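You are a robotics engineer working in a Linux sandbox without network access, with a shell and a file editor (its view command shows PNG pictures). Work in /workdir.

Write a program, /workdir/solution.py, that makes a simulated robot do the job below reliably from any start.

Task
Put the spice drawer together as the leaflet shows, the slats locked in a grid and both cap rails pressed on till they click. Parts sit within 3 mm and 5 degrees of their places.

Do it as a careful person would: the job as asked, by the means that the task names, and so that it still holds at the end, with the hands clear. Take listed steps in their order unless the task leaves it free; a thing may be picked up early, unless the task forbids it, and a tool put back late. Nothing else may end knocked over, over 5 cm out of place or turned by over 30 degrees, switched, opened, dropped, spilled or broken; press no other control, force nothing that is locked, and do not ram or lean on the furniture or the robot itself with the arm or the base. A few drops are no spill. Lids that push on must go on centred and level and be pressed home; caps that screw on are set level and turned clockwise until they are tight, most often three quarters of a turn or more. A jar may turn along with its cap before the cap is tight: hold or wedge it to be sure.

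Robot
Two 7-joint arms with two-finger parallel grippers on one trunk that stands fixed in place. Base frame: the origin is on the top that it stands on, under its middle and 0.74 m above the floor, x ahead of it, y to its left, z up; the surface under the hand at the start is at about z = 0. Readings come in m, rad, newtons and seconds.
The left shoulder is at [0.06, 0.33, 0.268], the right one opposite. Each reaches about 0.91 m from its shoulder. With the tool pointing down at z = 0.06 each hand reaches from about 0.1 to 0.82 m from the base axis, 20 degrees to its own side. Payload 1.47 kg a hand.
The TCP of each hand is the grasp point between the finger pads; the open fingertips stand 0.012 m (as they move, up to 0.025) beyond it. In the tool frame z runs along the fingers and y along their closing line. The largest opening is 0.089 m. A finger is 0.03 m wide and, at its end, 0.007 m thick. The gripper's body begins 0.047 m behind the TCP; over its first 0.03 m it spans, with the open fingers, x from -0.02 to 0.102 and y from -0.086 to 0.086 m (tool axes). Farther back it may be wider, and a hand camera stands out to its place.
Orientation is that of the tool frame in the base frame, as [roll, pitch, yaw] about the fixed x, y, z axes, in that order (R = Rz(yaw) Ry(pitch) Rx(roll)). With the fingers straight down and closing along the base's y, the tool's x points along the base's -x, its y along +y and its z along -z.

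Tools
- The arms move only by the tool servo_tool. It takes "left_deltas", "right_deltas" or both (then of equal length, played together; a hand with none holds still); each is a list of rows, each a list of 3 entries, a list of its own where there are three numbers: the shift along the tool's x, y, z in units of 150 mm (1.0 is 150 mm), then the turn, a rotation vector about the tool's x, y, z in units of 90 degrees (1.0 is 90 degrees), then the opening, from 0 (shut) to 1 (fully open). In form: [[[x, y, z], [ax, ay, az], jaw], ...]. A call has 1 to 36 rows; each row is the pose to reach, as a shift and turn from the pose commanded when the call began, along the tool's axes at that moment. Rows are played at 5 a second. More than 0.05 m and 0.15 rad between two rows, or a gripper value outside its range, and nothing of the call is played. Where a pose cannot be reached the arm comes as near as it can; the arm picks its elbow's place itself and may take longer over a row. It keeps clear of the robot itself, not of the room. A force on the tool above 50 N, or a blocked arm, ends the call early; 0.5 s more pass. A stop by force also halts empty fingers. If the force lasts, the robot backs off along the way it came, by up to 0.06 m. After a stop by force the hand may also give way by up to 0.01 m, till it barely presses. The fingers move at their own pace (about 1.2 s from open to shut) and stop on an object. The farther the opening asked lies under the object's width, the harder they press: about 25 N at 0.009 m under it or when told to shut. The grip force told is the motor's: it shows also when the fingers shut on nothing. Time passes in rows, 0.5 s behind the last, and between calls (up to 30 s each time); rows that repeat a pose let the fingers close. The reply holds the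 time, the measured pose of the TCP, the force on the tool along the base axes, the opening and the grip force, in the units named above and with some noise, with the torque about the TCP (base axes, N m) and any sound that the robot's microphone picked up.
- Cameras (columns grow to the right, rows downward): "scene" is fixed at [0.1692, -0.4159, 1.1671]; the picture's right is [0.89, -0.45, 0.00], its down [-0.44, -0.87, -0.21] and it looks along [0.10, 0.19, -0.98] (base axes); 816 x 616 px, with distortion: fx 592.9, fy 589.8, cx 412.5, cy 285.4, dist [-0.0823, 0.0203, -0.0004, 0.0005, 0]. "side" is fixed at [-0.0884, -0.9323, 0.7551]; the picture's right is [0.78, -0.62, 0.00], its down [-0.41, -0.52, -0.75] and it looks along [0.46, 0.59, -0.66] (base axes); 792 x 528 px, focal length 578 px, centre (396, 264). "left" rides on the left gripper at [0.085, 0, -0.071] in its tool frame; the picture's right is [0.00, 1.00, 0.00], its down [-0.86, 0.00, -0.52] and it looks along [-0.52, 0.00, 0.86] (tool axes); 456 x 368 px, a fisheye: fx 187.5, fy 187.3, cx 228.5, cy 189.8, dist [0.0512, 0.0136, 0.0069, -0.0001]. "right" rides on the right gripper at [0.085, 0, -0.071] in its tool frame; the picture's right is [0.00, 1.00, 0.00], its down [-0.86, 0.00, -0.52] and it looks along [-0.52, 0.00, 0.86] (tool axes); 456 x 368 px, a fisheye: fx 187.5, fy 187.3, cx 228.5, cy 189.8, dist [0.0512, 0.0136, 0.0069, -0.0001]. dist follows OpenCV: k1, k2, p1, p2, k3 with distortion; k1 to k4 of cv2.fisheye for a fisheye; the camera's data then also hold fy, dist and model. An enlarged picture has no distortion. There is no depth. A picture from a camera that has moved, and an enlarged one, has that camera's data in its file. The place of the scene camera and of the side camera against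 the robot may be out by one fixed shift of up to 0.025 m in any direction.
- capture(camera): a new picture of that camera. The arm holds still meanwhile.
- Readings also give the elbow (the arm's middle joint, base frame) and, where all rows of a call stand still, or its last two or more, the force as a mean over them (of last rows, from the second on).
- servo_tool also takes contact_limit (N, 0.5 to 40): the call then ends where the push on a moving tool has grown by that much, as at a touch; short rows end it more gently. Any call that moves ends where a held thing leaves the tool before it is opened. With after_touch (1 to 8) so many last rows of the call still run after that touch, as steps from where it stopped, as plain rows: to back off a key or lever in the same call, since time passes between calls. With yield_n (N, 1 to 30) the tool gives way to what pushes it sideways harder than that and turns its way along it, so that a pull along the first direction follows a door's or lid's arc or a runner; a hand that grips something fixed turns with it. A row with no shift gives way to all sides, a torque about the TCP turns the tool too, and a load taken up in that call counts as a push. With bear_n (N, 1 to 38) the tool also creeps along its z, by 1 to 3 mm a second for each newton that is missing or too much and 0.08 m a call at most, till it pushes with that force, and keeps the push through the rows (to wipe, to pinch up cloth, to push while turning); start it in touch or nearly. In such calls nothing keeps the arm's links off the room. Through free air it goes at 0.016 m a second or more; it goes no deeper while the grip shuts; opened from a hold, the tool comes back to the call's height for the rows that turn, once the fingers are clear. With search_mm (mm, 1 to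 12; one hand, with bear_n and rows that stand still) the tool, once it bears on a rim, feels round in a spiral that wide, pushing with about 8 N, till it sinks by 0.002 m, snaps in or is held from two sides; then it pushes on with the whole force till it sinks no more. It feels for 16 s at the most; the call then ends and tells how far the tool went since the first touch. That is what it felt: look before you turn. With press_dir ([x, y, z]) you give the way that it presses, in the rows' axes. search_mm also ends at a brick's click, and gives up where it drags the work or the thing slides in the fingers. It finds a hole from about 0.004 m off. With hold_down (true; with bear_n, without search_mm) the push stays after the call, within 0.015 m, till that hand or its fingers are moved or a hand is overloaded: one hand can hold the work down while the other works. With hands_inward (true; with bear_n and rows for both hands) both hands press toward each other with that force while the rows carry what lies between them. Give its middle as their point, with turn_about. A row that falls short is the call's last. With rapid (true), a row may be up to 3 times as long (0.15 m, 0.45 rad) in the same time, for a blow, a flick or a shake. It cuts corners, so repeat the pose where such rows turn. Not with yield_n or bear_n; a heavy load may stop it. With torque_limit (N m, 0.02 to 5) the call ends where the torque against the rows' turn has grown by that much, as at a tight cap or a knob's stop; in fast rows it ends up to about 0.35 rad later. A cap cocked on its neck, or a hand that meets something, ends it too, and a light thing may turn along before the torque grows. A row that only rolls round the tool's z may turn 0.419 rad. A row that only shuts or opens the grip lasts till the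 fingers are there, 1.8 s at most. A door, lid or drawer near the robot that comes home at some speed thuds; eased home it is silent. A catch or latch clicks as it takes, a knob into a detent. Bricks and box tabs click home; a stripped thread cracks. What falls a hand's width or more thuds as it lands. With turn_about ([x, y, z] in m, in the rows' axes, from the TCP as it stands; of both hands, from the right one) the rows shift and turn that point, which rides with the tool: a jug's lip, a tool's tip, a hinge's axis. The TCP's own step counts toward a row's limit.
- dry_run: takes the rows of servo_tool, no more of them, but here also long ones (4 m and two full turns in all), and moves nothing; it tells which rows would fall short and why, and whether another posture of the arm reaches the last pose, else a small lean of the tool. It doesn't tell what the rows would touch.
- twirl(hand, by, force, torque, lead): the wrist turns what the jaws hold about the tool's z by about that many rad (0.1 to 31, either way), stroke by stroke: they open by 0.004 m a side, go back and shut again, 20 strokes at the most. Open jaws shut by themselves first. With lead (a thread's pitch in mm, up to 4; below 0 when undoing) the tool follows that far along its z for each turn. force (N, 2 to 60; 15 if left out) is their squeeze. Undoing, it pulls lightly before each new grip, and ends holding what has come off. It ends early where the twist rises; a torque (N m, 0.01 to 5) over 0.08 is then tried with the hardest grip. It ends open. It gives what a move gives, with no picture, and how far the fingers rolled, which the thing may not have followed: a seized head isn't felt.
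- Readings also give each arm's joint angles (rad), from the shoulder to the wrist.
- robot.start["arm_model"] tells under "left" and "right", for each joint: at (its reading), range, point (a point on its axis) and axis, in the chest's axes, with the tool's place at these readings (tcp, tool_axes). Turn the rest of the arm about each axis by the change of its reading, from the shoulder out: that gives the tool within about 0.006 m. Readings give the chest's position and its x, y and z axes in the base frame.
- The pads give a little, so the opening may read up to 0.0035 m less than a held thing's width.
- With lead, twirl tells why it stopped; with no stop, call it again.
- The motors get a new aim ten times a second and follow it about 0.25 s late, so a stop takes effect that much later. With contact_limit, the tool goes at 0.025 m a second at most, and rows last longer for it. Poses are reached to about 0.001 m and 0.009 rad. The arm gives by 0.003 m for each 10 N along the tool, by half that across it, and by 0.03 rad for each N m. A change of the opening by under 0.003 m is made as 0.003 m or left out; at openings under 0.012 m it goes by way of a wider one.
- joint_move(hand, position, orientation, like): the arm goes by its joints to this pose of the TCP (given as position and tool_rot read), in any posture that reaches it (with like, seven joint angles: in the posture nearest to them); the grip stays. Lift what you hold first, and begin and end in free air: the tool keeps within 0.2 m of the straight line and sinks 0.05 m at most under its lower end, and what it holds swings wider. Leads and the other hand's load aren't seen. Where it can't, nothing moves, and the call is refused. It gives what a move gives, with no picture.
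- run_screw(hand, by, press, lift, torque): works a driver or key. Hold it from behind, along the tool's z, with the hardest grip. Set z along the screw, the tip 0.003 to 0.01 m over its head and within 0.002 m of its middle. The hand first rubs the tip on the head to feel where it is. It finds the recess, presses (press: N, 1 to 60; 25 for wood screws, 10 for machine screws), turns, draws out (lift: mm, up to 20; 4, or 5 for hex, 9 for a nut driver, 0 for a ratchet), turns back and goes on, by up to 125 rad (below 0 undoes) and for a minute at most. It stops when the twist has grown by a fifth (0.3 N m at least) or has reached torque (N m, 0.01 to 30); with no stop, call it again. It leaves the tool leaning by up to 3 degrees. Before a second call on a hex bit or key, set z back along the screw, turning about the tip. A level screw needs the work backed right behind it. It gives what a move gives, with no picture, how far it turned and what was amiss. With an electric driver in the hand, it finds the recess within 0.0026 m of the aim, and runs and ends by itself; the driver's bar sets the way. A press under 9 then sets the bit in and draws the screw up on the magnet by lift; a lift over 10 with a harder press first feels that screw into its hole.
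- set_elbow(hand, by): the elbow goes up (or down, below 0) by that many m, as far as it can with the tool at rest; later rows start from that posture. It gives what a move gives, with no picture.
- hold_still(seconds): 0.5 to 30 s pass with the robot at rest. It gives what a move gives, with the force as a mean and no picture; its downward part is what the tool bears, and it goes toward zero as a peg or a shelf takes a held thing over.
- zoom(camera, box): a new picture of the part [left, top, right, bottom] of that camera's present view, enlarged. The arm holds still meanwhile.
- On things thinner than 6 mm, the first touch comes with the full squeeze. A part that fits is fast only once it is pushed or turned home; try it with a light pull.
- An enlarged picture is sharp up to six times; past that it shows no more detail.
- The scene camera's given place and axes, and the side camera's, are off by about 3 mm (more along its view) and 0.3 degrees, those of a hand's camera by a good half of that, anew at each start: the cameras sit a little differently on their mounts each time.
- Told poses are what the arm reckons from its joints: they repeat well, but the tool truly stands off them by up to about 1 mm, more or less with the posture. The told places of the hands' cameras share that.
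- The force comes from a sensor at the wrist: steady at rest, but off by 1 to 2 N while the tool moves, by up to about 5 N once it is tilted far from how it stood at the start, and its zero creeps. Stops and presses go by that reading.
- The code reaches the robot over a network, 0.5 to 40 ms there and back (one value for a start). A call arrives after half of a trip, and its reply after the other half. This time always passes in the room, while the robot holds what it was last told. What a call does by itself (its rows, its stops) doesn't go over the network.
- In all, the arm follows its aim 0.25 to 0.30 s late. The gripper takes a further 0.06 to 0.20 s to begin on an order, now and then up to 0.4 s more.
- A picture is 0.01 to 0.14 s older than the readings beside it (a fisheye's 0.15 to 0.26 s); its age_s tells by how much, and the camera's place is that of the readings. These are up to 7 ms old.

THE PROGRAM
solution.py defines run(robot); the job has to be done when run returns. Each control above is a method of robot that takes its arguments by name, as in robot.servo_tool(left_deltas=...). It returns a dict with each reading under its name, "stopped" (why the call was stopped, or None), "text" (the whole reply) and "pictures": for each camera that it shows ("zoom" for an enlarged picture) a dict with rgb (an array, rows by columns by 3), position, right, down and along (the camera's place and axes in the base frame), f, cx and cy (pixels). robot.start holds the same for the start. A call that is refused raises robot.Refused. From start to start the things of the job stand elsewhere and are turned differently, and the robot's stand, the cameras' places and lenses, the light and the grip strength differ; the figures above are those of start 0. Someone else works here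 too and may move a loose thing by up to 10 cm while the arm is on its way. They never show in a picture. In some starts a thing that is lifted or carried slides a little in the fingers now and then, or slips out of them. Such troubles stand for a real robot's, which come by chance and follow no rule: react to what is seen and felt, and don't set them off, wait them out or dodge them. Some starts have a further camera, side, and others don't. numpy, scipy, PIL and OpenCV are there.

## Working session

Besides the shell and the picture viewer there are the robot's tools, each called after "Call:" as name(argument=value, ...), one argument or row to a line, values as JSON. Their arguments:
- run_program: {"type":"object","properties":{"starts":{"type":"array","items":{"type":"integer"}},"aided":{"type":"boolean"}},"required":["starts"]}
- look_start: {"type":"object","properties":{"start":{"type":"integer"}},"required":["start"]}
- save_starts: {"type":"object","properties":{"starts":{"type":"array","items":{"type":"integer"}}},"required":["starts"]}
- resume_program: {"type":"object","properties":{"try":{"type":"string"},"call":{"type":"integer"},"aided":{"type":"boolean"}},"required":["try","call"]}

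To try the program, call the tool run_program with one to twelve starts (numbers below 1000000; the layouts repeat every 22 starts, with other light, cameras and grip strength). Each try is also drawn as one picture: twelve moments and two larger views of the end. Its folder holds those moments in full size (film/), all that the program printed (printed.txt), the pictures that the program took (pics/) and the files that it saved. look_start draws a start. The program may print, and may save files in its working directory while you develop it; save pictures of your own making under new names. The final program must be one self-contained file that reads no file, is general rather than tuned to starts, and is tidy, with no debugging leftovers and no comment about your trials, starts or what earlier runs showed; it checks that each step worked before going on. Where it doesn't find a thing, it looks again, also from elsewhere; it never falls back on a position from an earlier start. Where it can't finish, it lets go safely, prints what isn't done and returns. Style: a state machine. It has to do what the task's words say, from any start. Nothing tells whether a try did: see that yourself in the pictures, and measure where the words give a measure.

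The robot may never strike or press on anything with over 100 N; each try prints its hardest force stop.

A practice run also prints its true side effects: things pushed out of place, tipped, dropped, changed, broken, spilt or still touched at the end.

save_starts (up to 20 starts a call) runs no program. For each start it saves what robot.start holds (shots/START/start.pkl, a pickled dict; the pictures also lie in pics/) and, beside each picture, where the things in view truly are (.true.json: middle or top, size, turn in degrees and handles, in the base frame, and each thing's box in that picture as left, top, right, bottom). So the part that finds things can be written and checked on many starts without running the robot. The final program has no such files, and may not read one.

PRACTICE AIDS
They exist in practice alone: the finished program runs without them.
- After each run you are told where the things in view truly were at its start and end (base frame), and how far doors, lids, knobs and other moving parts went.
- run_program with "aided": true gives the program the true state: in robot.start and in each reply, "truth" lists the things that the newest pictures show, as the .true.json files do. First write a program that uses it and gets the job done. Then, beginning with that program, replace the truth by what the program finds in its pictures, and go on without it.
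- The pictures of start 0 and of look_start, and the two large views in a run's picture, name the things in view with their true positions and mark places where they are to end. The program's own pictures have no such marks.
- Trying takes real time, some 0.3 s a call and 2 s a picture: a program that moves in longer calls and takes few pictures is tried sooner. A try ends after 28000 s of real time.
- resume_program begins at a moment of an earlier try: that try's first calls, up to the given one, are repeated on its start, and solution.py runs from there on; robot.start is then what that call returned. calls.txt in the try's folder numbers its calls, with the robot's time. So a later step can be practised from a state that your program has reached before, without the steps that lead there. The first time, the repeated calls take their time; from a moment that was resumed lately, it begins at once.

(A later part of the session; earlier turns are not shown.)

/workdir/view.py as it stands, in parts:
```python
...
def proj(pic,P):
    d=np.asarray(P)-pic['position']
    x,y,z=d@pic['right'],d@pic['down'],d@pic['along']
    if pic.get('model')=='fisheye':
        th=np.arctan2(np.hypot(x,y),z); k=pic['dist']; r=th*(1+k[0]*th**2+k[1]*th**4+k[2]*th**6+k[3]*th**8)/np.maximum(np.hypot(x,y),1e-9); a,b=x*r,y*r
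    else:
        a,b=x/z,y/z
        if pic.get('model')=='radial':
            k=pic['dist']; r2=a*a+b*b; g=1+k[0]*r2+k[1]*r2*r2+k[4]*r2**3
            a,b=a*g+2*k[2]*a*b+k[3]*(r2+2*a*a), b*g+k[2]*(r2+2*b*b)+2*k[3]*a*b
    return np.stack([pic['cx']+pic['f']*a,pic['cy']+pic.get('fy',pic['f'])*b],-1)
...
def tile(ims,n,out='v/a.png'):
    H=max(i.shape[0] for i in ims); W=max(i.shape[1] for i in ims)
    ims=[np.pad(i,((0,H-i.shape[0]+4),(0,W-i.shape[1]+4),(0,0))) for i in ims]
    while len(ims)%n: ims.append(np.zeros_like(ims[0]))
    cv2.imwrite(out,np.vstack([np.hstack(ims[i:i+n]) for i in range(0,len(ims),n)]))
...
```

View /workdir/v/a.png

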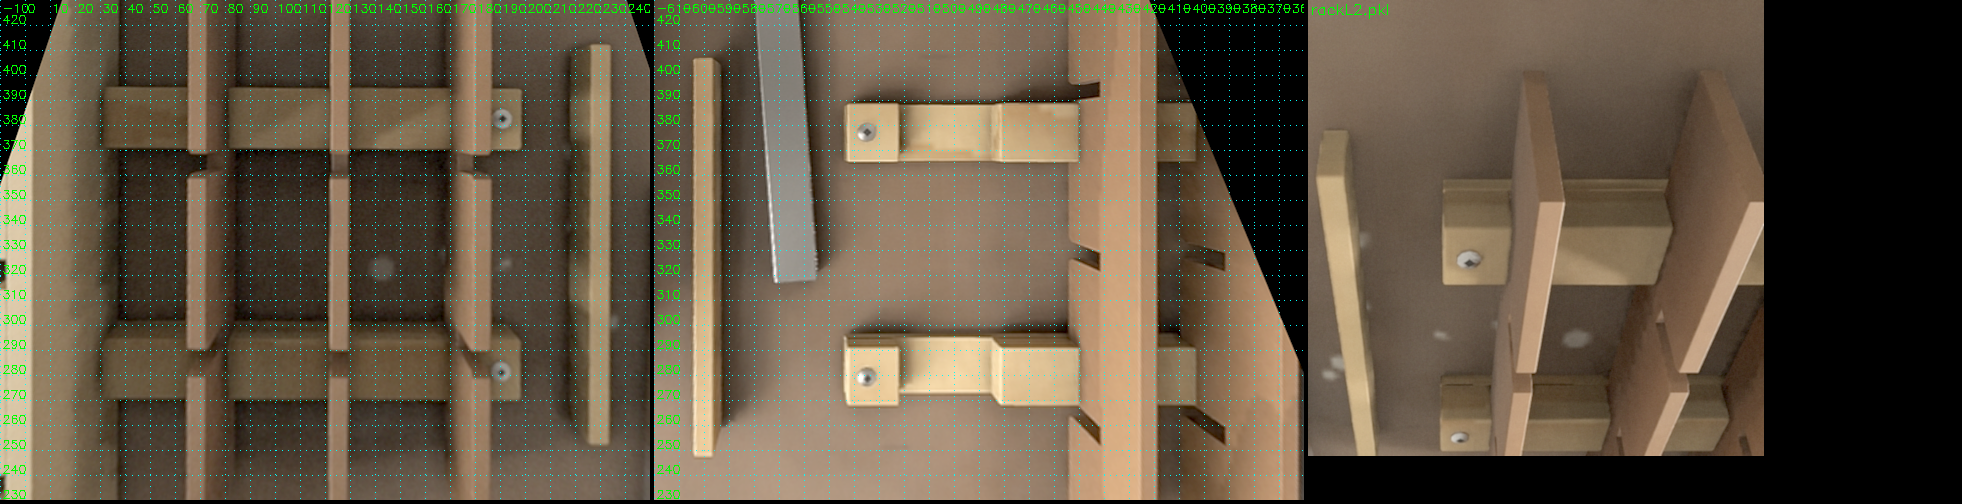

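```bash
cd /workdir
mkdir -p src; cat > src/a_geometry.py <<'EOF'
"""Assembles the spice drawer: back, front, three short slats, two long slats, two cap rails.

Things are found by fitting their edge models to the hands' pictures. Lengths are in metres
unless a name or a docstring says mm; a pose is a 4 x 4 matrix in the base frame.
"""
import itertools

import cv2
import numpy as np
from scipy.spatial.transform import Rotation

MM = 0.001
PI = np.pi


# ---------------------------------------------------------------- poses and boxes

def pose_of(position=(0, 0, 0), turn=(0, 0, 0)):
    """The pose at a position, turned by a rotation vector."""
    pose = np.eye(4)
    pose[:3, :3] = Rotation.from_rotvec(turn).as_matrix()
    pose[:3, 3] = position
    return pose


def inverse(pose):
    return np.linalg.inv(pose)


def apply(pose, points):
    return np.asarray(points, float) @ pose[:3, :3].T + pose[:3, 3]


def raised(pose, height):
    return pose_of((0, 0, height)) @ pose


def turn_between(a, b):
    """The rotation vector, in a's axes, that turns pose a into pose b."""
    return Rotation.from_matrix(a[:3, :3].T @ b[:3, :3]).as_rotvec()


def angle_between(a, b):
    return np.linalg.norm(turn_between(a, b))


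def distance(a, b):
    return np.linalg.norm(a[:3, 3] - b[:3, 3])


def blend(a, b, share):
    pose = a @ pose_of(turn=share * turn_between(a, b))
    pose[:3, 3] += share * (b[:3, 3] - a[:3, 3])
    return pose


def heading(pose):
    return np.arctan2(pose[1, 0], pose[0, 0])


def levelled(pose):
    return pose_of(pose[:3, 3], (0, 0, heading(pose)))


def unit(vectors):
    return vectors / np.maximum(np.linalg.norm(vectors, axis=-1, keepdims=True), 1e-12)


def box(x, y, z):
    """A box from its three ranges in mm."""
    return np.sort(np.array([x, y, z], float), axis=1).T * MM


class Solid:
    """Boxes placed in the base frame: their middles, axes (as columns) and half sizes."""

    def __init__(self, *placed):
        middles, axes, halves = [np.zeros((0, 3))], [np.zeros((0, 3, 3))], [np.zeros((0, 3))]
        for pose, boxes in placed:
            middles.append(apply(pose, boxes.mean(axis=1)))
            axes.append(np.broadcast_to(pose[:3, :3], (len(boxes), 3, 3)))
            halves.append((boxes[:, 1] - boxes[:, 0]) / 2)
        self.middles, self.axes, self.halves = map(np.concatenate, (middles, axes, halves))

    def first_hit(self, origin, rays):
        """For each ray, the multiple of it at which it enters the solid (inf if it misses)."""
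        nearest = np.full(len(rays), np.inf)
        for middle, axes, half in zip(self.middles, self.axes, self.halves):
            start, way = (origin - middle) @ axes, rays @ axes
            way[np.abs(way) < 1e-12] = 1e-12
            centre, span = -start / way, half / np.abs(way)
            enter, leave = (centre - span).max(axis=1), (centre + span).min(axis=1)
            nearest = np.where((enter < leave) & (leave > 0), np.minimum(nearest, enter), nearest)
        return nearest

    def gap(self, other):
        """The least gap to another solid by separating axes; below zero where they overlap."""
        between = other.middles[None] - self.middles[:, None]
        reach = np.linalg.norm(self.halves, axis=1)[:, None] + np.linalg.norm(other.halves, axis=1)
        i, j = np.nonzero(np.linalg.norm(between, axis=2) < reach + 0.05)
        if len(i) == 0:
            return 0.05
        a, b = self.axes[i].transpose(0, 2, 1), other.axes[j].transpose(0, 2, 1)
        normals = np.concatenate([a, b, np.cross(a[:, :, None], b[:, None]).reshape(-1, 9, 3)], 1)
        usable = np.linalg.norm(normals, axis=2) > 1e-3
        normals = unit(normals)
        gaps = (np.abs(normals @ between[i, j, :, None])
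                - np.abs(normals @ self.axes[i]) @ self.halves[i, :, None]
                - np.abs(normals @ other.axes[j]) @ other.halves[j, :, None])[..., 0]
        return min(0.05, np.where(usable, gaps, -np.inf).max(axis=1).min())


class Shape:
    """A rigid shape made of boxes, with points along its edges.

    x runs along its length, z up from its foot. core is the box that is gripped and whose
    long edges anchor a search; bulk holds boxes that take room but show no useful edges.
    """

    def __init__(self, name, boxes, core, bulk=(), spacing=4):
        self.name, self.core = name, core
        self.boxes = np.array(list(boxes) + list(bulk))
        self.low, self.high = self.boxes[:, 0].min(axis=0), self.boxes[:, 1].max(axis=0)
        self.middle = (self.low + self.high) / 2
        self.corners = np.array([corner for low, high in self.boxes
                                 for corner in itertools.product(*zip(low, high))])
        found = [self._edge(low, high, axis, sides, spacing * MM)
                 for low, high in boxes for axis in range(3)
                 for sides in itertools.product((-1, 1), repeat=2)]
        self.points, self.tangents, self.outward, self.convex = map(np.concatenate, zip(*found))

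    def _edge(self, low, high, axis, sides, spacing):
        """Points on one edge of a box, where the shape as a whole has a corner."""
        length = high[axis] - low[axis]
        count = int(round(length / spacing)) if length > 3.5 * MM else 0
        across = np.delete(np.eye(3), axis, axis=0)
        points = np.tile(np.where(np.array(sides) @ across > 0, high, low), (count, 1))
        points[:, axis] = low[axis] + length * (np.arange(count) + 0.5) / max(count, 1)
        quadrants = np.array([(1, 1), (1, -1), (-1, 1), (-1, -1)]) @ across
        probes = (points[:, None] + 0.2 * MM * quadrants)[:, :, None]
        filled = ((probes > self.boxes[:, 0]) & (probes < self.boxes[:, 1])).all(axis=3).any(axis=2)
        outward = np.sign(-(filled @ quadrants))
        keep = filled.sum(axis=1) % 2 == 1
        return (points[keep], np.tile(np.eye(3)[axis], (keep.sum(), 1)), outward[keep],
                filled.sum(axis=1)[keep] == 1)


class Thing:
    """A shape at a pose."""

    def __init__(self, shape, pose):
        self.shape, self.pose = shape, pose

    @property
    def middle(self):
        return apply(self.pose, self.shape.middle)

    @property
    def placed(self):
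        return self.pose, self.shape.boxes

EOF
cat > src/b_shapes.py <<'EOF'

# ---------------------------------------------------------------- the kit and the gripper (mm)

PANEL_AT = 105.0
SHORT_AT = (-67.5, 0.0, 67.5)
LONG_AT = (33.5, -33.5)
WALL_AT = 138.0
FLOOR_TOP, WALL_TOP, RAIL_FOOT = 8.0, 90.0, 79.0
LEAD_IN = 1.3


def between_slots(ends, slots, widen=0.0):
    """The ranges that are left between two ends by slots, each given as (middle, width)."""
    cuts = [middle + side * (width / 2 + widen) for middle, width in slots for side in (-1, 1)]
    cuts = sorted(cuts + list(ends))
    return list(zip(cuts[::2], cuts[1::2]))


def slotted(half_length, slots, y, root, mouth):
    """A strip from height root to height mouth, cut by slots that widen at the mouth."""
    ends, neck = (-half_length, half_length), mouth - 3 * np.sign(mouth - root)
    return ([box(x, y, (root, neck)) for x in between_slots(ends, slots)]
            + [box(x, y, (neck, mouth)) for x in between_slots(ends, slots, LEAD_IN)])


def frame_shape():
    grooves = [(side * PANEL_AT, 13) for side in (-1, 1)] + [(x, 7) for x in LONG_AT]
    boxes, runners = [box((-120, 120), (-144, 144), (2, FLOOR_TOP))], []
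    for side in (-1, 1):
        boxes += [box((-120, 120), (137 * side, 144 * side), (FLOOR_TOP, WALL_TOP))]
        boxes += slotted(120, grooves, (132 * side, 137 * side), FLOOR_TOP, WALL_TOP)
        runners += [box((-112, 112), (144 * side, 150 * side), (25, 60))]
    return Shape("frame", boxes, box((-120, 120), (-144, 144), (2, WALL_TOP)), runners, spacing=6)


def rack_shape(name, ends, slots):
    """Two combs that run along x, with the slots that hold the parts."""
    boxes = [box(x, (38 * side, 62 * side), z) for side in (-1, 1) for x, z in
             [(ends, (0, 5))] + [(tooth, (5, 23)) for tooth in between_slots(ends, slots)]]
    return Shape(name, boxes, box(ends, (-62, 62), (0, 23)), spacing=6)


SHORT_SLOTS = [(y, 7) for y in SHORT_AT]
PANEL = [box((-136, 136), (-6, 2), (0, 70))] + slotted(136, SHORT_SLOTS, (2, 6), 0, 70)
FACE = box((-155, 155), (-32, -18), (0, 100))

FRAME = frame_shape()
BACK = Shape("back panel", PANEL, box((-136, 136), (-6, 6), (0, 70)))
FRONT = Shape("front", PANEL + [FACE, box((-110, 110), (-18, -6), (0, 64))], FACE,
              [box((-12, 12), (-50, -32), (38, 62))])
SHORT = Shape("short slat", [box((-101.5, 101.5), (-3, 3), (0, 27))]
              + slotted(101.5, [(x, 7) for x in LONG_AT], (-3, 3), 27, 54),
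              box((-101.5, 101.5), (-3, 3), (0, 54)))
LONG = Shape("long slat", [box((-136, 136), (-3, 3), (27, 54))]
             + slotted(136, SHORT_SLOTS, (-3, 3), 27, 0), box((-136, 136), (-3, 3), (0, 54)))
RAIL = Shape("cap rail", [box((-120, 120), (-9, 9), (11, 14))]
             + [box((-120, 120), (6.2 * side, 9 * side), (0, 11)) for side in (-1, 1)],
             box((-120, 120), (-9, 9), (0, 14)))
BAR = box((-80, 80), (-4, 4), (0, 21))
BATTEN = Shape("batten", [BAR], BAR)
RACKS = (rack_shape("rack", (-100, 100), [(-73, 13), (-20, 7), (28, 7), (76, 7)]),
         rack_shape("rack", (-86, 86), [(-44, 39), (13, 7), (61, 7)]))
TABLE = np.array([box((-500, 1200), (-1200, 1200), (-100, 0))])

FULL_OPENING = 0.089
CAMERA = np.array([[0, -0.855, -0.519, 0.085], [1, 0, 0, 0], [0, -0.519, 0.855, -0.071], [0, 0, 0, 1]])


def tip_reach(opening):
    """How far the fingertips stand beyond the TCP at an opening."""
    return np.interp(opening / MM, (0, 27, 55, 72, 89), (25, 24, 20.5, 17, 11.5)) * MM


def finger_boxes(opening):
    half, tip = opening / MM / 2, tip_reach(opening) / MM
    knuckle = 55 + 0.75 * half
    return np.array([piece for side in (-1, 1) for piece in (
        box((-15.5, 15.5), (side * half, side * (half + 7)), (tip - 9, tip)),
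        box((-15.5, 15.5), (side * half, side * (half + 13)), (tip - 40, tip - 9)),
        box((-15, 15), (side * (half + 3), side * (half + 24)), (tip - 72, tip - 38)),
        box((-9, 9), (side * (half + 10), side * knuckle), (tip - 100, tip - 54)))])


PALM = np.array([box((-26, 26), (-53, 53), (-100, -47)), box((-38, 38), (-53, 53), (-190, -100))])
HOUSING = np.array([box((26, 111), (-17, 17), (-130, -66)), box((-65, -26), (-20, 20), (-125, -80)),
                    box((-60, 60), (-60, 60), (-300, -190))])


def hand_boxes(opening):
    return np.concatenate([finger_boxes(opening), PALM, HOUSING])

EOF
cat > src/c_vision.py <<'EOF'

# ---------------------------------------------------------------- pictures and edge fitting

EDGE_CONTRAST = 0.025
TURN_BINS = 16


class View:
    """An enlarged picture of a hand's camera; it follows that camera's calibration."""

    def __init__(self, picture, arm):
        self.arm = arm
        self.told = np.eye(4)
        self.told[:3] = np.column_stack([picture[k] for k in ("right", "down", "along", "position")])
        self.told[:3, :3] = Rotation.from_matrix(self.told[:3, :3]).as_matrix()
        self.focal, self.centre = picture["f"], np.array([picture["cx"], picture["cy"]]) - 0.5
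        self.image = np.log(picture["rgb"].astype(np.float32) + 20)
        self.size = np.array(self.image.shape[1::-1])
        self.gripper = arm.pose, np.concatenate([finger_boxes(arm.width), PALM])

    @property
    def pose(self):
        return self.told @ self.arm.mount

    def project(self, points):
        """Pixels and depths of points of the base frame."""
        pose = self.pose
        local = (points - pose[:3, 3]) @ pose[:3, :3]
        depth = np.maximum(local[..., 2], 1e-3)
        return self.centre + self.focal * local[..., :2] / depth[..., None], depth

    def rays(self, pixels):
        """The rays through pixels, of depth one."""
        flat = (pixels - self.centre) / self.focal
        return np.concatenate([flat, np.ones_like(flat[..., :1])], axis=-1) @ self.pose[:3, :3].T

    def inside(self, pixels, margin=4):
        return ((pixels > margin) & (pixels < self.size - 1 - margin)).all(axis=-1)

    def visible(self, thing, others):
        """Indices of the thing's edge points that this view shows."""
        shape, eye = thing.shape, self.pose[:3, 3]
        points = apply(thing.pose, shape.points + 0.25 * MM * shape.outward)
        rays = points - eye
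        sideways = np.abs((unit(rays) * (shape.tangents @ thing.pose[:3, :3].T)).sum(axis=1)) < 0.95
        chosen = np.nonzero(self.inside(self.project(points)[0]) & sideways)[0]
        own = Solid(thing.placed).first_hit(eye, rays[chosen])
        hit = Solid(self.gripper, *[other.placed for other in others]).first_hit(eye, rays[chosen])
        return chosen[(own > 1) & (hit > 1 - 2 * MM / np.linalg.norm(rays[chosen], axis=1))]

    def edges_near(self, pixels, along, stretch, reach, count=4):
        """Offsets (px, along the normal) and strengths (0 to 1) of the edges near each pixel."""
        normal = along[:, ::-1] * (-1, 1)
        steps = np.arange(-reach - 3, reach + 4)
        sweep = np.linspace(-0.5, 0.5, 7)[:, None] * (stretch[:, None] * along)[:, None]
        grid = pixels[:, None, None] + steps[:, None, None] * normal[:, None, None] + sweep[:, None]
        grid = grid.reshape(len(pixels), -1, 2).astype(np.float32)
        strip = cv2.remap(self.image, grid, None, cv2.INTER_LINEAR, borderMode=cv2.BORDER_REPLICATE)
        strip = strip.reshape(len(pixels), len(steps), -1, 3).mean(axis=2)
        slope = (2 * (strip[:, 3:-1] - strip[:, 1:-3]) + strip[:, 4:] - strip[:, :-4]) / 8
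        slope = np.sqrt((slope ** 2).mean(axis=2))
        before, here, after = slope[:, :-2], slope[:, 1:-1], slope[:, 2:]
        peak = (here >= before) & (here > after)
        offset = steps[3:-3] + 0.5 * (before - after) / np.minimum(before - 2 * here + after, -1e-9)
        strength = np.where(peak, here ** 2 / (here ** 2 + EDGE_CONTRAST ** 2), 0)
        best = np.argsort(-strength * (1 - 0.3 * np.abs(steps[3:-3]) / reach), axis=1)[:, :count]
        return (np.take_along_axis(np.where(peak, offset, 0), best, 1),
                np.take_along_axis(strength, best, 1))


class Match:
    """A thing's visible edge points, each with the edges that the views show near it.

    Offsets are in metres at the point's depth. A step is a shift and a turn of the thing in its
    own axes, about the pivot; slopes tells how a step moves each point across its edge.
    """

    def __init__(self, thing, views, others, spread, pivot):
        shape, turn = thing.shape, thing.pose[:3, :3]
        rows = [(np.zeros((0, 6)), np.zeros((0, 4)), np.zeros((0, 4)), np.zeros(0),
                 np.zeros(0, int), np.zeros(0, int))]
        for number, view in enumerate(views):
            index = view.visible(thing, others)
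            if len(index) == 0:
                continue
            points = apply(thing.pose, shape.points[index])
            pixels, depth = view.project(points)
            ahead = view.project(points + 3 * MM * shape.tangents[index] @ turn.T)[0] - pixels
            along, pixel_size = unit(ahead), depth / view.focal
            normal = along[:, ::-1] * (-1, 1)
            lean = -((pixels - view.centre) * normal).sum(axis=1) / view.focal
            across = np.column_stack([normal, lean]) @ view.pose[:3, :3].T @ turn
            slopes = np.hstack([across, np.cross(shape.points[index] - pivot, across)])
            reach = (2.5 * np.linalg.norm(slopes * spread, axis=1) + MM) / pixel_size
            stretch = np.clip(np.linalg.norm(ahead, axis=1), 4, 14)
            offsets, strengths = view.edges_near(pixels, along, stretch,
                                                 int(np.clip(reach.max(), 4, 90)))
            rows.append((slopes, offsets * pixel_size[:, None], strengths,
                         np.hypot(0.3 * MM, 0.6 * pixel_size), index, np.full(len(index), number)))
        (self.slopes, self.offsets, self.strengths, self.blur, self.index,
         self.view) = map(np.concatenate, zip(*rows))
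        self.crosswise = shape.tangents[self.index, 0] == 0

    def agreement(self, steps, slack):
        """How well each point meets each of its edges after a step, or after each of many."""
        miss = self.offsets - (steps @ self.slopes.T)[..., None]
        return self.strengths * np.exp(-0.5 * miss ** 2 / (self.blur ** 2 + slack ** 2)[:, None])

    def best_of(self, steps, slack, cost):
        scores = np.concatenate([self.agreement(chunk, slack).max(axis=2).sum(axis=1) for chunk in
                                 np.array_split(steps, 1 + len(steps) * len(self.blur) // 200000)])
        return steps[np.argmax(scores - cost(steps))]

    def pull(self, step, slack):
        """Each point's wanted offset and its weight, for a least squares step."""
        agreement = self.agreement(step, slack)
        best = agreement.argmax(axis=1)[:, None]
        weight = np.take_along_axis(agreement, best, 1)[:, 0] / (self.blur ** 2 + slack ** 2)
        return np.take_along_axis(self.offsets, best, 1)[:, 0], weight


class Fit:
    """The pose of a thing that agrees best with the views, within a spread about its pose.

    spread holds the doubt in the shift along and the turn about the thing's own axes. support
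    is the share of its visible edges that the views show; doubt is what is left of the spread.
    """

    def __init__(self, thing, views, others, spread, slack=0.0, pivot=None):
        spread = np.asarray(spread, float)
        pivot = thing.shape.middle if pivot is None else pivot
        self.pose, self.support, self.end_support, self.seen = thing.pose, 0.0, 0.0, 0
        self.doubt, taken = spread, np.zeros(6)
        for narrowing in (1.0, 0.3, 0.0):
            self.match = Match(Thing(thing.shape, self.pose), views, others, narrowing * spread, pivot)
            if len(self.match.blur) < 10:
                return
            step = self._search(spread, taken, slack) if narrowing == 1 else np.zeros(6)
            step = self._polish(step, spread, taken, slack)
            taken += step
            self.pose = self.pose @ pose_of(pivot + step[:3], step[3:]) @ pose_of(-pivot)
        agreement = self.match.agreement(step, slack).max(axis=1)
        ends = agreement[self.match.crosswise]
        self.support, self.seen = agreement.mean(), len(agreement)
        self.end_support = ends.sum() / max(len(ends), 4)

    def _search(self, spread, taken, slack):
        """A step found by ever closer random trials and by scans along each axis."""
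        def cost(steps):
            return 0.5 * ((steps / spread) ** 2).sum(axis=1)

        match, random, step = self.match, np.random.default_rng(0), np.zeros(6)
        size = np.median(np.linalg.norm(match.slopes * spread, axis=1))
        for scale, count in ((1.2, 600), (0.4, 200), (0.15, 100)):
            trials = np.vstack([step, step + scale * spread * random.normal(size=(count, 6))])
            step = match.best_of(trials, np.hypot(slack, 0.15 * scale * size), cost)
        step = self._polish(step, spread, taken, np.hypot(slack, 0.1 * size))
        for axis in range(6):
            trials = np.tile(step, (62, 1))
            trials[1:, axis] = np.linspace(-2.5, 2.5, 61) * spread[axis]
            step = match.best_of(trials, np.hypot(slack, 0.04 * size), cost)
        return step

    def _polish(self, step, spread, taken, slack):
        slopes = self.match.slopes
        for _ in range(6):
            wanted, weight = self.match.pull(step, slack)
            weighted = 0.2 * slopes.T * weight
            stiffness = weighted @ slopes + np.diag(spread ** -2.0)
            step = np.linalg.solve(stiffness, weighted @ wanted - taken / spread ** 2)
        self.doubt = np.sqrt(np.diag(np.linalg.inv(stiffness)))
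        return step

EOF
cat > src/e_arm.py <<'EOF'

# ---------------------------------------------------------------- the arms

HAND_DOWN = np.diag([-1.0, 1.0, -1.0, 1.0])
FOLDED_REACH = 0.205


def hand_pose(position, yaw):
    """The tool pointing down; at yaw 0 its camera is on the side of the base's -x."""
    return pose_of(position, (0, 0, yaw)) @ HAND_DOWN


class Arm:
    """One arm: its last readings, the pose it was last sent to (aim), and its camera."""

    def __init__(self, robot, name):
        self.robot, self.name = robot, name
        self.shoulder = np.array(robot.start["arm_model"][name]["point"][0][:2])
        self.side = np.sign(self.shoulder[1])
        self.mount = np.eye(4)
        self.read(robot.start)
        self.aim, self.opening = self.pose, min(self.width, FULL_OPENING)

    def read(self, reply):
        self.pose = pose_of(reply[self.name + "_position"])
        self.pose[:3, :3] = Rotation.from_euler("xyz", reply[self.name + "_tool_rot"]).as_matrix()
        self.width = reply[self.name + "_grip_width"]
        self.force = np.array(reply[self.name + "_contact_force"])
        self.torque = np.array(reply[self.name + "_torque"])
        self.stopped, self.text = reply["stopped"] or "", reply["text"]

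    def rows(self, path):
        back = inverse(self.aim)
        return {self.name + "_deltas": [
            [list((back @ pose)[:3, 3] / 0.15), list(turn_between(self.aim, pose) / (PI / 2)),
             float(self.opening / FULL_OPENING)] for pose in path]}

    def play(self, path, **options):
        """Goes through the poses of a path; tells whether the tool got to its end."""
        for first in range(0, len(path), 36):
            piece = path[first:first + 36]
            self.read(self.robot.servo_tool(**self.rows(piece), **options))
            give = 0.0004 * np.linalg.norm(self.force)
            if self.stopped or (distance(self.pose, piece[-1]) > 0.005 + give
                                or angle_between(self.pose, piece[-1]) > 0.06):
                self.aim = self.pose
                return False
            self.aim = piece[-1]
        return True

    def line(self, start, goal, step):
        count = int(np.ceil(max(distance(start, goal) / step, angle_between(start, goal) / 0.13, 1)))
        return [blend(start, goal, (k + 1) / count) for k in range(count)]

    def glide(self, goal, step=0.03, **options):
        return self.play(self.line(self.aim, goal, step) + [goal], **options)

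    def grip(self, opening):
        self.opening = opening
        self.play([self.aim])
        self.play([self.aim] * 2)

    def bearing(self, position):
        offset = position[:2] - self.shoulder
        return np.arctan2(offset[1], offset[0])

    def split(self, pose):
        """A pose as the wrist's turn (0 to 2 pi, with its stops at both ends), yaw and lean."""
        x, y, z, w = Rotation.from_matrix((pose @ HAND_DOWN)[:3, :3]).as_quat()
        bearing = self.bearing(pose[:3, 3])
        wrist = (2 * np.arctan2(z, w) - bearing) % (2 * PI)
        return wrist, bearing + wrist, turn_between(hand_pose((0, 0, 0), bearing + wrist), pose)

    def sweep(self, start, goal, step):
        """A path that turns the way the wrist allows and stays off the arm's own foot."""
        (_, yaw_a, lean_a), (_, yaw_b, lean_b) = self.split(start), self.split(goal)
        turn = np.hypot(yaw_b - yaw_a, np.linalg.norm(lean_b - lean_a))
        count = int(np.ceil(max(1.15 * distance(start, goal) / step, turn / 0.12, 1)))
        nearest = min(FOLDED_REACH, *[np.linalg.norm(p[:2, 3] - self.shoulder) for p in (start, goal)])
        path = []
        for share in np.arange(1, count + 1) / count:
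            position = start[:3, 3] + share * (goal[:3, 3] - start[:3, 3])
            offset = position[:2] - self.shoulder
            position[:2] = self.shoulder + unit(offset) * max(np.linalg.norm(offset), nearest)
            path.append(hand_pose(position, yaw_a + share * (yaw_b - yaw_a))
                        @ pose_of(turn=lean_a + share * (lean_b - lean_a)))
        return path

    def route(self, goal, height, step=0.035):
        """A path up to a height, across, and down to the goal."""
        start = raised(self.aim, max(0, height - self.aim[2, 3]))
        above = raised(goal, max(0, height - goal[2, 3]))
        return (self.line(self.aim, start, step) + self.sweep(start, above, step)
                + self.line(above, goal, step) + [goal])

    def can_follow(self, path):
        picks = np.unique(np.linspace(0, len(path) - 1, 36).round().astype(int))
        try:
            return "every row is in reach" in self.robot.dry_run(
                **self.rows([path[k] for k in picks]))["text"]
        except self.robot.Refused:
            return False

    def straighten(self):
        """Brings the elbow back over the line from the shoulder to the tool."""
        bearing, (wrist, _, _) = self.bearing(self.aim[:3, 3]), self.split(self.aim)
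        like = [-self.side * bearing, -0.4, 0, 2.2, 0, 1.2, self.side * (wrist - PI)]
        try:
            self.read(self.robot.joint_move(
                hand=self.name, position=list(self.aim[:3, 3]), like=[float(v) for v in like],
                orientation=list(Rotation.from_matrix(self.aim[:3, :3]).as_euler("xyz"))))
        except self.robot.Refused:
            return
        if self.stopped:
            self.aim = self.pose

    def settle(self, goal, points, within):
        """Corrects the tool till points that ride with it stand within a distance of the goal's."""
        for _ in range(8):
            miss = apply(self.pose, points) - apply(goal, points)
            if np.linalg.norm(miss * (1, 1, 0.4), axis=1).max() < within:
                return True
            self.aim = pose_of(0.7 * miss.mean(axis=0)) @ blend(self.aim, self.aim, 0)
            twist = turn_between(self.pose, goal)[2]
            self.aim = self.aim @ pose_of(turn=(0, 0, -0.3 * twist))
            nudge = [goal @ pose_of(turn=(0, 0, 0.012 * np.sign(twist)))] * int(abs(twist) > 0.003)
            if not self.play(nudge + [goal] * 2):
                break
        return False

    def look(self, points, margin=0.012):
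        """An enlarged picture that holds the points, as far as the camera sees them."""
        local = apply(inverse(self.pose @ CAMERA), points)
        off_axis = np.arctan2(np.linalg.norm(local[:, :2], axis=1), local[:, 2])
        lens = self.robot.start["pictures"][self.name]
        radius = off_axis * np.polyval([*lens["dist"][::-1], 1], np.minimum(off_axis, 1.2) ** 2)
        pixels = (lens["cx"], lens["cy"]) + lens["f"] * radius[:, None] * unit(local[:, :2])
        size = np.array(lens["rgb"].shape[1::-1])
        pixels = np.clip(pixels, (0.14 * size[0], 0), (0.86 * size[0], 0.84 * size[1]))
        pad = lens["f"] * margin / np.linalg.norm(local, axis=1).min()
        low, high = pixels.min(axis=0) - pad, pixels.max(axis=0) + pad
        half = np.maximum((high - low) / 2, 38)
        middle = np.clip((low + high) / 2, half, size - half)
        window = np.clip(np.concatenate([middle - half, middle + half]), 0, np.tile(size, 2))
        reply = self.robot.zoom(camera=self.name, box=[int(v) for v in window])
        return View(reply["pictures"]["zoom"], self)

EOF
cat > collect.py <<'EOF'

import pickle
def run(robot):
    arms = [Arm(robot, 'left'), Arm(robot, 'right')]
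    L, R = arms
    data = []
    def keep(tag, v):
        data.append(dict(tag=tag, arm=v.arm.name, told=v.told, focal=v.focal, centre=v.centre, rgb=np.round(np.exp(v.image)-20).astype(np.uint8), gripper=v.gripper))
    def park(a):
        a.play(a.route(hand_pose((0.3, a.shoulder[1]+a.side*0.12, 0.33), PI), 0.33)); a.straighten()
    for a in arms: a.opening = FULL_OPENING
    park(R); park(L)
    for a, ys in ((L, (0.36, 0.2, 0.04, -0.12)), (R, (-0.68, -0.54, -0.40, -0.26))):
        for k, y in enumerate(ys):
            ok = a.play(a.route(hand_pose((0.27+0.09*(k%2), y, 0.33), PI), 0.33))
            for s in (-1, 1):
                keep('survey', a.look([(x, y+s*d, 0.03) for x in (0.14, 0.54) for d in (-0.05, 0.3)], 0))
        top = [(0.315+x, -0.18+y, z) for x in (-0.12,0.12) for y in (-0.144,0.144) for z in (0.01,0.09)]
        for yaw in (PI/2, PI, 1.5*PI, 1.9*PI if a is R else 0.1*PI):
            p = hand_pose((0.315, -0.18, 0.24), yaw)
            ok = a.play(a.route(p, 0.24) + [p])
            keep('calib', a.look(top))
        park(a)
    print(L.text[-300:])
    pickle.dump(data, open('data.pkl', 'wb'))
EOF
cat src/a_*.py src/b_*.py src/c_*.py src/e_*.py collect.py > solution.py; python3 -c "
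import solution as s
for k in (s.FRAME,s.BACK,s.FRONT,s.SHORT,s.LONG,s.RAIL,s.BATTEN,*s.RACKS): print(k.name,len(k.boxes),len(k.points))"
```

```text
frame 25 1104
back panel 9 580
front 12 1080
short slat 7 342
long slat 9 448
cap rail 3 516
batten 1 188
rack 12 556
rack 10 464
```

Call:
run_program(
  starts=[0,3,8,16,19,21],
  aided=true,
)

```text
start 0: the program ran to its end; ended at 91 s after 49 calls; force stops 0; side effects: none; picture: runs/012_start0/film.png
truly, at the start (base frame, m): drawer back panel middle [0.33, 0.025, 0.04], turned -180.0 degrees; spice drawer front middle [0.33, -0.499, 0.055], turned 0.0 degrees; short divider slat middle [0.33, 0.078, 0.032], turned 0.0 degrees; short divider slat middle [0.33, 0.126, 0.032], turned 0.0 degrees; short divider slat middle [0.33, 0.174, 0.032], turned 0.0 degrees; long divider slat middle [0.33, -0.385, 0.032], turned 0.0 degrees; long divider slat middle [0.33, -0.433, 0.032], turned 0.0 degrees; cap rail middle [0.39, 0.282, 0.007], turned -108.0 degrees; cap rail middle [0.36, -0.682, 0.007], turned 91.0 degrees; drawer leaflet middle [0.589, -0.135, 0.133], turned -93.0 degrees; drawer frame middle [0.315, -0.18, 0.046], turned -90.0 degrees
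truly, at the end (base frame, m): drawer back panel middle [0.33, 0.025, 0.04], turned -180.0 degrees; spice drawer front middle [0.33, -0.499, 0.055], turned 0.0 degrees; short divider slat middle [0.33, 0.078, 0.032], turned 0.0 degrees; short divider slat middle [0.33, 0.126, 0.032], turned 0.0 degrees; short divider slat middle [0.33, 0.174, 0.032], turned 0.0 degrees; long divider slat middle [0.33, -0.385, 0.032], turned 0.0 degrees; long divider slat middle [0.33, -0.433, 0.032], turned 0.0 degrees; cap rail middle [0.39, 0.282, 0.007], turned -108.0 degrees; cap rail middle [0.36, -0.682, 0.007], turned 91.0 degrees; drawer frame middle [0.315, -0.18, 0.046], turned -90.0 degrees
ght_torque: [-0.02, 0.04, 0.01]
right_grip_width: 0.0889
right_grasp_force: 0.0
right_joint angles: [-0.443, -0.728, -0.014, 2.363, -0.007, 1.501, -0.452]
right_elbow: [-0.0811, -0.2639, 0.5221]
chest position: [0.0, -0.0, 0.268]
chest axes: [[1.0, 0.0001, 0.0], [-0.0001, 1.0, 0.0], [0.0, 0.0, 1.0]]

start 3: the program ran to its end; ended at 91 s after 49 calls; force stops 0; side effects: none; picture: runs/012_start3/film.png
truly, at the start (base frame, m): drawer back panel middle [0.33, 0.025, 0.04], turned 180.0 degrees; spice drawer front middle [0.403, -0.673, 0.05], turned 0.0 degrees; short divider slat middle [0.33, 0.078, 0.032], turned 0.0 degrees; short divider slat middle [0.33, 0.126, 0.032], turned 0.0 degrees; short divider slat middle [0.33, 0.174, 0.032], turned 0.0 degrees; long divider slat middle [0.33, -0.385, 0.032], turned 0.0 degrees; long divider slat middle [0.33, -0.433, 0.032], turned 0.0 degrees; cap rail middle [0.232, 0.268, 0.007], turned -88.0 degrees; cap rail middle [0.437, -0.562, 0.007], turned -94.0 degrees; drawer leaflet middle [0.608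, -0.163, 0.133], turned -89.0 degrees; drawer frame middle [0.315, -0.18, 0.046], turned -90.0 degrees
truly, at the end (base frame, m): drawer back panel middle [0.33, 0.025, 0.04], turned 180.0 degrees; spice drawer front middle [0.403, -0.673, 0.05], turned 0.0 degrees; short divider slat middle [0.33, 0.078, 0.032], turned 0.0 degrees; short divider slat middle [0.33, 0.126, 0.032], turned 0.0 degrees; short divider slat middle [0.33, 0.174, 0.032], turned 0.0 degrees; long divider slat middle [0.33, -0.385, 0.032], turned 0.0 degrees; long divider slat middle [0.33, -0.433, 0.032], turned 0.0 degrees; cap rail middle [0.232, 0.268, 0.007], turned -88.0 degrees; cap rail middle [0.437, -0.562, 0.007], turned -94.0 degrees; drawer frame middle [0.315, -0.18, 0.046], turned -90.0 degrees
ight_torque: [-0.03, 0.02, 0.0]
right_grip_width: 0.0887
right_grasp_force: 0.0
right_joint angles: [-0.422, -0.724, -0.03, 2.36, -0.016, 1.503, -0.443]
right_elbow: [-0.0819, -0.268, 0.5222]
chest position: [0.0, -0.0001, 0.268]
chest axes: [[1.0, 0.0001, 0.0], [-0.0001, 1.0, 0.0], [0.0, 0.0, 1.0]]

start 8: the program ran to its end; ended at 91 s after 49 calls; force stops 0; side effects: none; picture: runs/012_start8/film.png
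truly, at the start (base frame, m): drawer back panel middle [0.33, 0.025, 0.04], turned 180.0 degrees; spice drawer front middle [0.33, -0.499, 0.055], turned 0.0 degrees; short divider slat middle [0.33, 0.078, 0.032], turned 0.0 degrees; short divider slat middle [0.33, 0.126, 0.032], turned 0.0 degrees; short divider slat middle [0.33, 0.174, 0.032], turned 0.0 degrees; long divider slat middle [0.33, -0.385, 0.032], turned 0.0 degrees; long divider slat middle [0.33, -0.433, 0.032], turned 0.0 degrees; cap rail middle [0.35, 0.315, 0.007], turned 91.0 degrees; cap rail middle [0.337, -0.668, 0.007], turned -59.0 degrees; drawer leaflet middle [0.586, -0.13, 0.133], turned -91.0 degrees; drawer frame middle [0.315, -0.18, 0.046], turned -90.0 degrees
truly, at the end (base frame, m): drawer back panel middle [0.33, 0.025, 0.04], turned 180.0 degrees; spice drawer front middle [0.33, -0.499, 0.055], turned 0.0 degrees; short divider slat middle [0.33, 0.078, 0.032], turned 0.0 degrees; short divider slat middle [0.33, 0.126, 0.032], turned 0.0 degrees; short divider slat middle [0.33, 0.174, 0.032], turned 0.0 degrees; long divider slat middle [0.33, -0.385, 0.032], turned 0.0 degrees; long divider slat middle [0.33, -0.433, 0.032], turned 0.0 degrees; cap rail middle [0.35, 0.315, 0.007], turned 91.0 degrees; cap rail middle [0.337, -0.668, 0.007], turned -59.0 degrees; drawer frame middle [0.315, -0.18, 0.046], turned -90.0 degrees
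0.2]
right_torque: [0.04, -0.01, -0.01]
right_grip_width: 0.0888
right_grasp_force: 0.1
right_joint angles: [-0.443, -0.726, -0.012, 2.363, -0.009, 1.501, -0.45]
right_elbow: [-0.0799, -0.264, 0.5221]
chest position: [0.0, -0.0, 0.2681]
chest axes: [[1.0, 0.0, 0.0], [0.0, 1.0, 0.0], [0.0, 0.0, 1.0]]

start 16: the program ran to its end; ended at 92 s after 49 calls; force stops 0; side effects: none; picture: runs/012_start16/film.png
truly, at the start (base frame, m): drawer back panel middle [0.328, 0.025, 0.04], turned 180.0 degrees; spice drawer front middle [0.33, -0.499, 0.055], turned 0.0 degrees; short divider slat middle [0.33, 0.078, 0.032], turned 0.0 degrees; short divider slat middle [0.33, 0.126, 0.032], turned 0.0 degrees; short divider slat middle [0.33, 0.174, 0.032], turned 0.0 degrees; long divider slat middle [0.33, -0.385, 0.032], turned 0.0 degrees; long divider slat middle [0.33, -0.433, 0.032], turned 0.0 degrees; cap rail middle [0.334, 0.249, 0.007], turned -93.0 degrees; cap rail middle [0.31, -0.557, 0.007], turned -89.0 degrees; drawer leaflet middle [0.608, -0.096, 0.133], turned -90.0 degrees; drawer frame middle [0.315, -0.18, 0.046], turned -90.0 degrees
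truly, at the end (base frame, m): drawer back panel middle [0.328, 0.025, 0.04], turned 180.0 degrees; spice drawer front middle [0.33, -0.499, 0.055], turned 0.0 degrees; short divider slat middle [0.33, 0.078, 0.032], turned 0.0 degrees; short divider slat middle [0.33, 0.126, 0.032], turned 0.0 degrees; short divider slat middle [0.33, 0.174, 0.032], turned 0.0 degrees; long divider slat middle [0.33, -0.385, 0.032], turned 0.0 degrees; long divider slat middle [0.33, -0.433, 0.032], turned 0.0 degrees; cap rail middle [0.334, 0.249, 0.007], turned -93.0 degrees; cap rail middle [0.31, -0.557, 0.007], turned -89.0 degrees; drawer frame middle [0.315, -0.18, 0.046], turned -90.0 degrees
ight_torque: [-0.01, 0.07, 0.0]
right_grip_width: 0.0888
right_grasp_force: 0.1
right_joint angles: [-0.435, -0.721, -0.021, 2.36, -0.01, 1.504, -0.45]
right_elbow: [-0.0798, -0.2661, 0.523]
chest position: [0.0001, -0.0, 0.2682]
chest axes: [[1.0, 0.0001, 0.0], [-0.0001, 1.0, 0.0], [0.0, 0.0, 1.0]]

start 19: the program ran to its end; ended at 92 s after 49 calls; force stops 0; side effects: none; picture: runs/012_start19/film.png
truly, at the start (base frame, m): drawer back panel middle [0.33, 0.025, 0.04], turned 180.0 degrees; spice drawer front middle [0.33, -0.499, 0.055], turned 0.0 degrees; short divider slat middle [0.33, 0.078, 0.032], turned 0.0 degrees; short divider slat middle [0.33, 0.126, 0.032], turned 0.0 degrees; short divider slat middle [0.33, 0.174, 0.032], turned 0.0 degrees; long divider slat middle [0.33, -0.385, 0.032], turned 0.0 degrees; long divider slat middle [0.33, -0.433, 0.032], turned 0.0 degrees; cap rail middle [0.345, 0.309, 0.007], turned -128.0 degrees; cap rail middle [0.415, -0.616, 0.007], turned -58.0 degrees; drawer leaflet middle [0.597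, -0.149, 0.133], turned -85.0 degrees; drawer frame middle [0.315, -0.18, 0.046], turned -90.0 degrees
truly, at the end (base frame, m): drawer back panel middle [0.33, 0.025, 0.04], turned 180.0 degrees; spice drawer front middle [0.33, -0.499, 0.055], turned 0.0 degrees; short divider slat middle [0.33, 0.078, 0.032], turned 0.0 degrees; short divider slat middle [0.33, 0.126, 0.032], turned 0.0 degrees; short divider slat middle [0.33, 0.174, 0.032], turned 0.0 degrees; long divider slat middle [0.33, -0.385, 0.032], turned 0.0 degrees; long divider slat middle [0.33, -0.433, 0.032], turned 0.0 degrees; cap rail middle [0.345, 0.309, 0.007], turned -128.0 degrees; cap rail middle [0.415, -0.616, 0.007], turned -58.0 degrees; drawer frame middle [0.315, -0.18, 0.046], turned -90.0 degrees
ght_torque: [0.03, 0.01, 0.02]
right_grip_width: 0.0887
right_grasp_force: 0.1
right_joint angles: [-0.438, -0.723, -0.017, 2.36, -0.01, 1.504, -0.45]
right_elbow: [-0.08, -0.2651, 0.5231]
chest position: [0.0001, 0.0001, 0.2682]
chest axes: [[1.0, 0.0001, 0.0], [-0.0001, 1.0, 0.0], [0.0, 0.0, 1.0]]

start 21: the program ran to its end; ended at 91 s after 49 calls; force stops 0; side effects: none; picture: runs/012_start21/film.png
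truly, at the start (base frame, m): drawer back panel middle [0.33, 0.025, 0.04], turned -180.0 degrees; spice drawer front middle [0.33, -0.499, 0.055], turned 0.0 degrees; short divider slat middle [0.33, 0.078, 0.032], turned 0.0 degrees; short divider slat middle [0.33, 0.126, 0.032], turned 0.0 degrees; short divider slat middle [0.33, 0.174, 0.032], turned 0.0 degrees; long divider slat middle [0.33, -0.385, 0.032], turned 0.0 degrees; long divider slat middle [0.33, -0.433, 0.032], turned 0.0 degrees; cap rail middle [0.363, 0.26, 0.007], turned -105.0 degrees; cap rail middle [0.416, -0.572, 0.007], turned 85.0 degrees; drawer leaflet middle [0.608, -0.187, 0.133], turned -87.0 degrees; drawer frame middle [0.315, -0.18, 0.046], turned -90.0 degrees
truly, at the end (base frame, m): drawer back panel middle [0.33, 0.025, 0.04], turned -180.0 degrees; spice drawer front middle [0.33, -0.499, 0.055], turned 0.0 degrees; short divider slat middle [0.33, 0.078, 0.032], turned 0.0 degrees; short divider slat middle [0.33, 0.126, 0.032], turned 0.0 degrees; short divider slat middle [0.33, 0.174, 0.032], turned 0.0 degrees; long divider slat middle [0.33, -0.385, 0.032], turned 0.0 degrees; long divider slat middle [0.33, -0.433, 0.032], turned 0.0 degrees; cap rail middle [0.363, 0.26, 0.007], turned -105.0 degrees; cap rail middle [0.416, -0.572, 0.007], turned 85.0 degrees; drawer frame middle [0.315, -0.18, 0.046], turned -90.0 degrees
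torque: [-0.03, -0.02, 0.0]
right_grip_width: 0.0888
right_grasp_force: 0.1
right_joint angles: [-0.443, -0.724, -0.016, 2.361, -0.007, 1.503, -0.45]
right_elbow: [-0.0798, -0.2641, 0.5223]
chest position: [-0.0002, -0.0, 0.2679]
chest axes: [[1.0, 0.0001, 0.0], [-0.0001, 1.0, 0.0], [0.0, 0.0, 1.0]]
```

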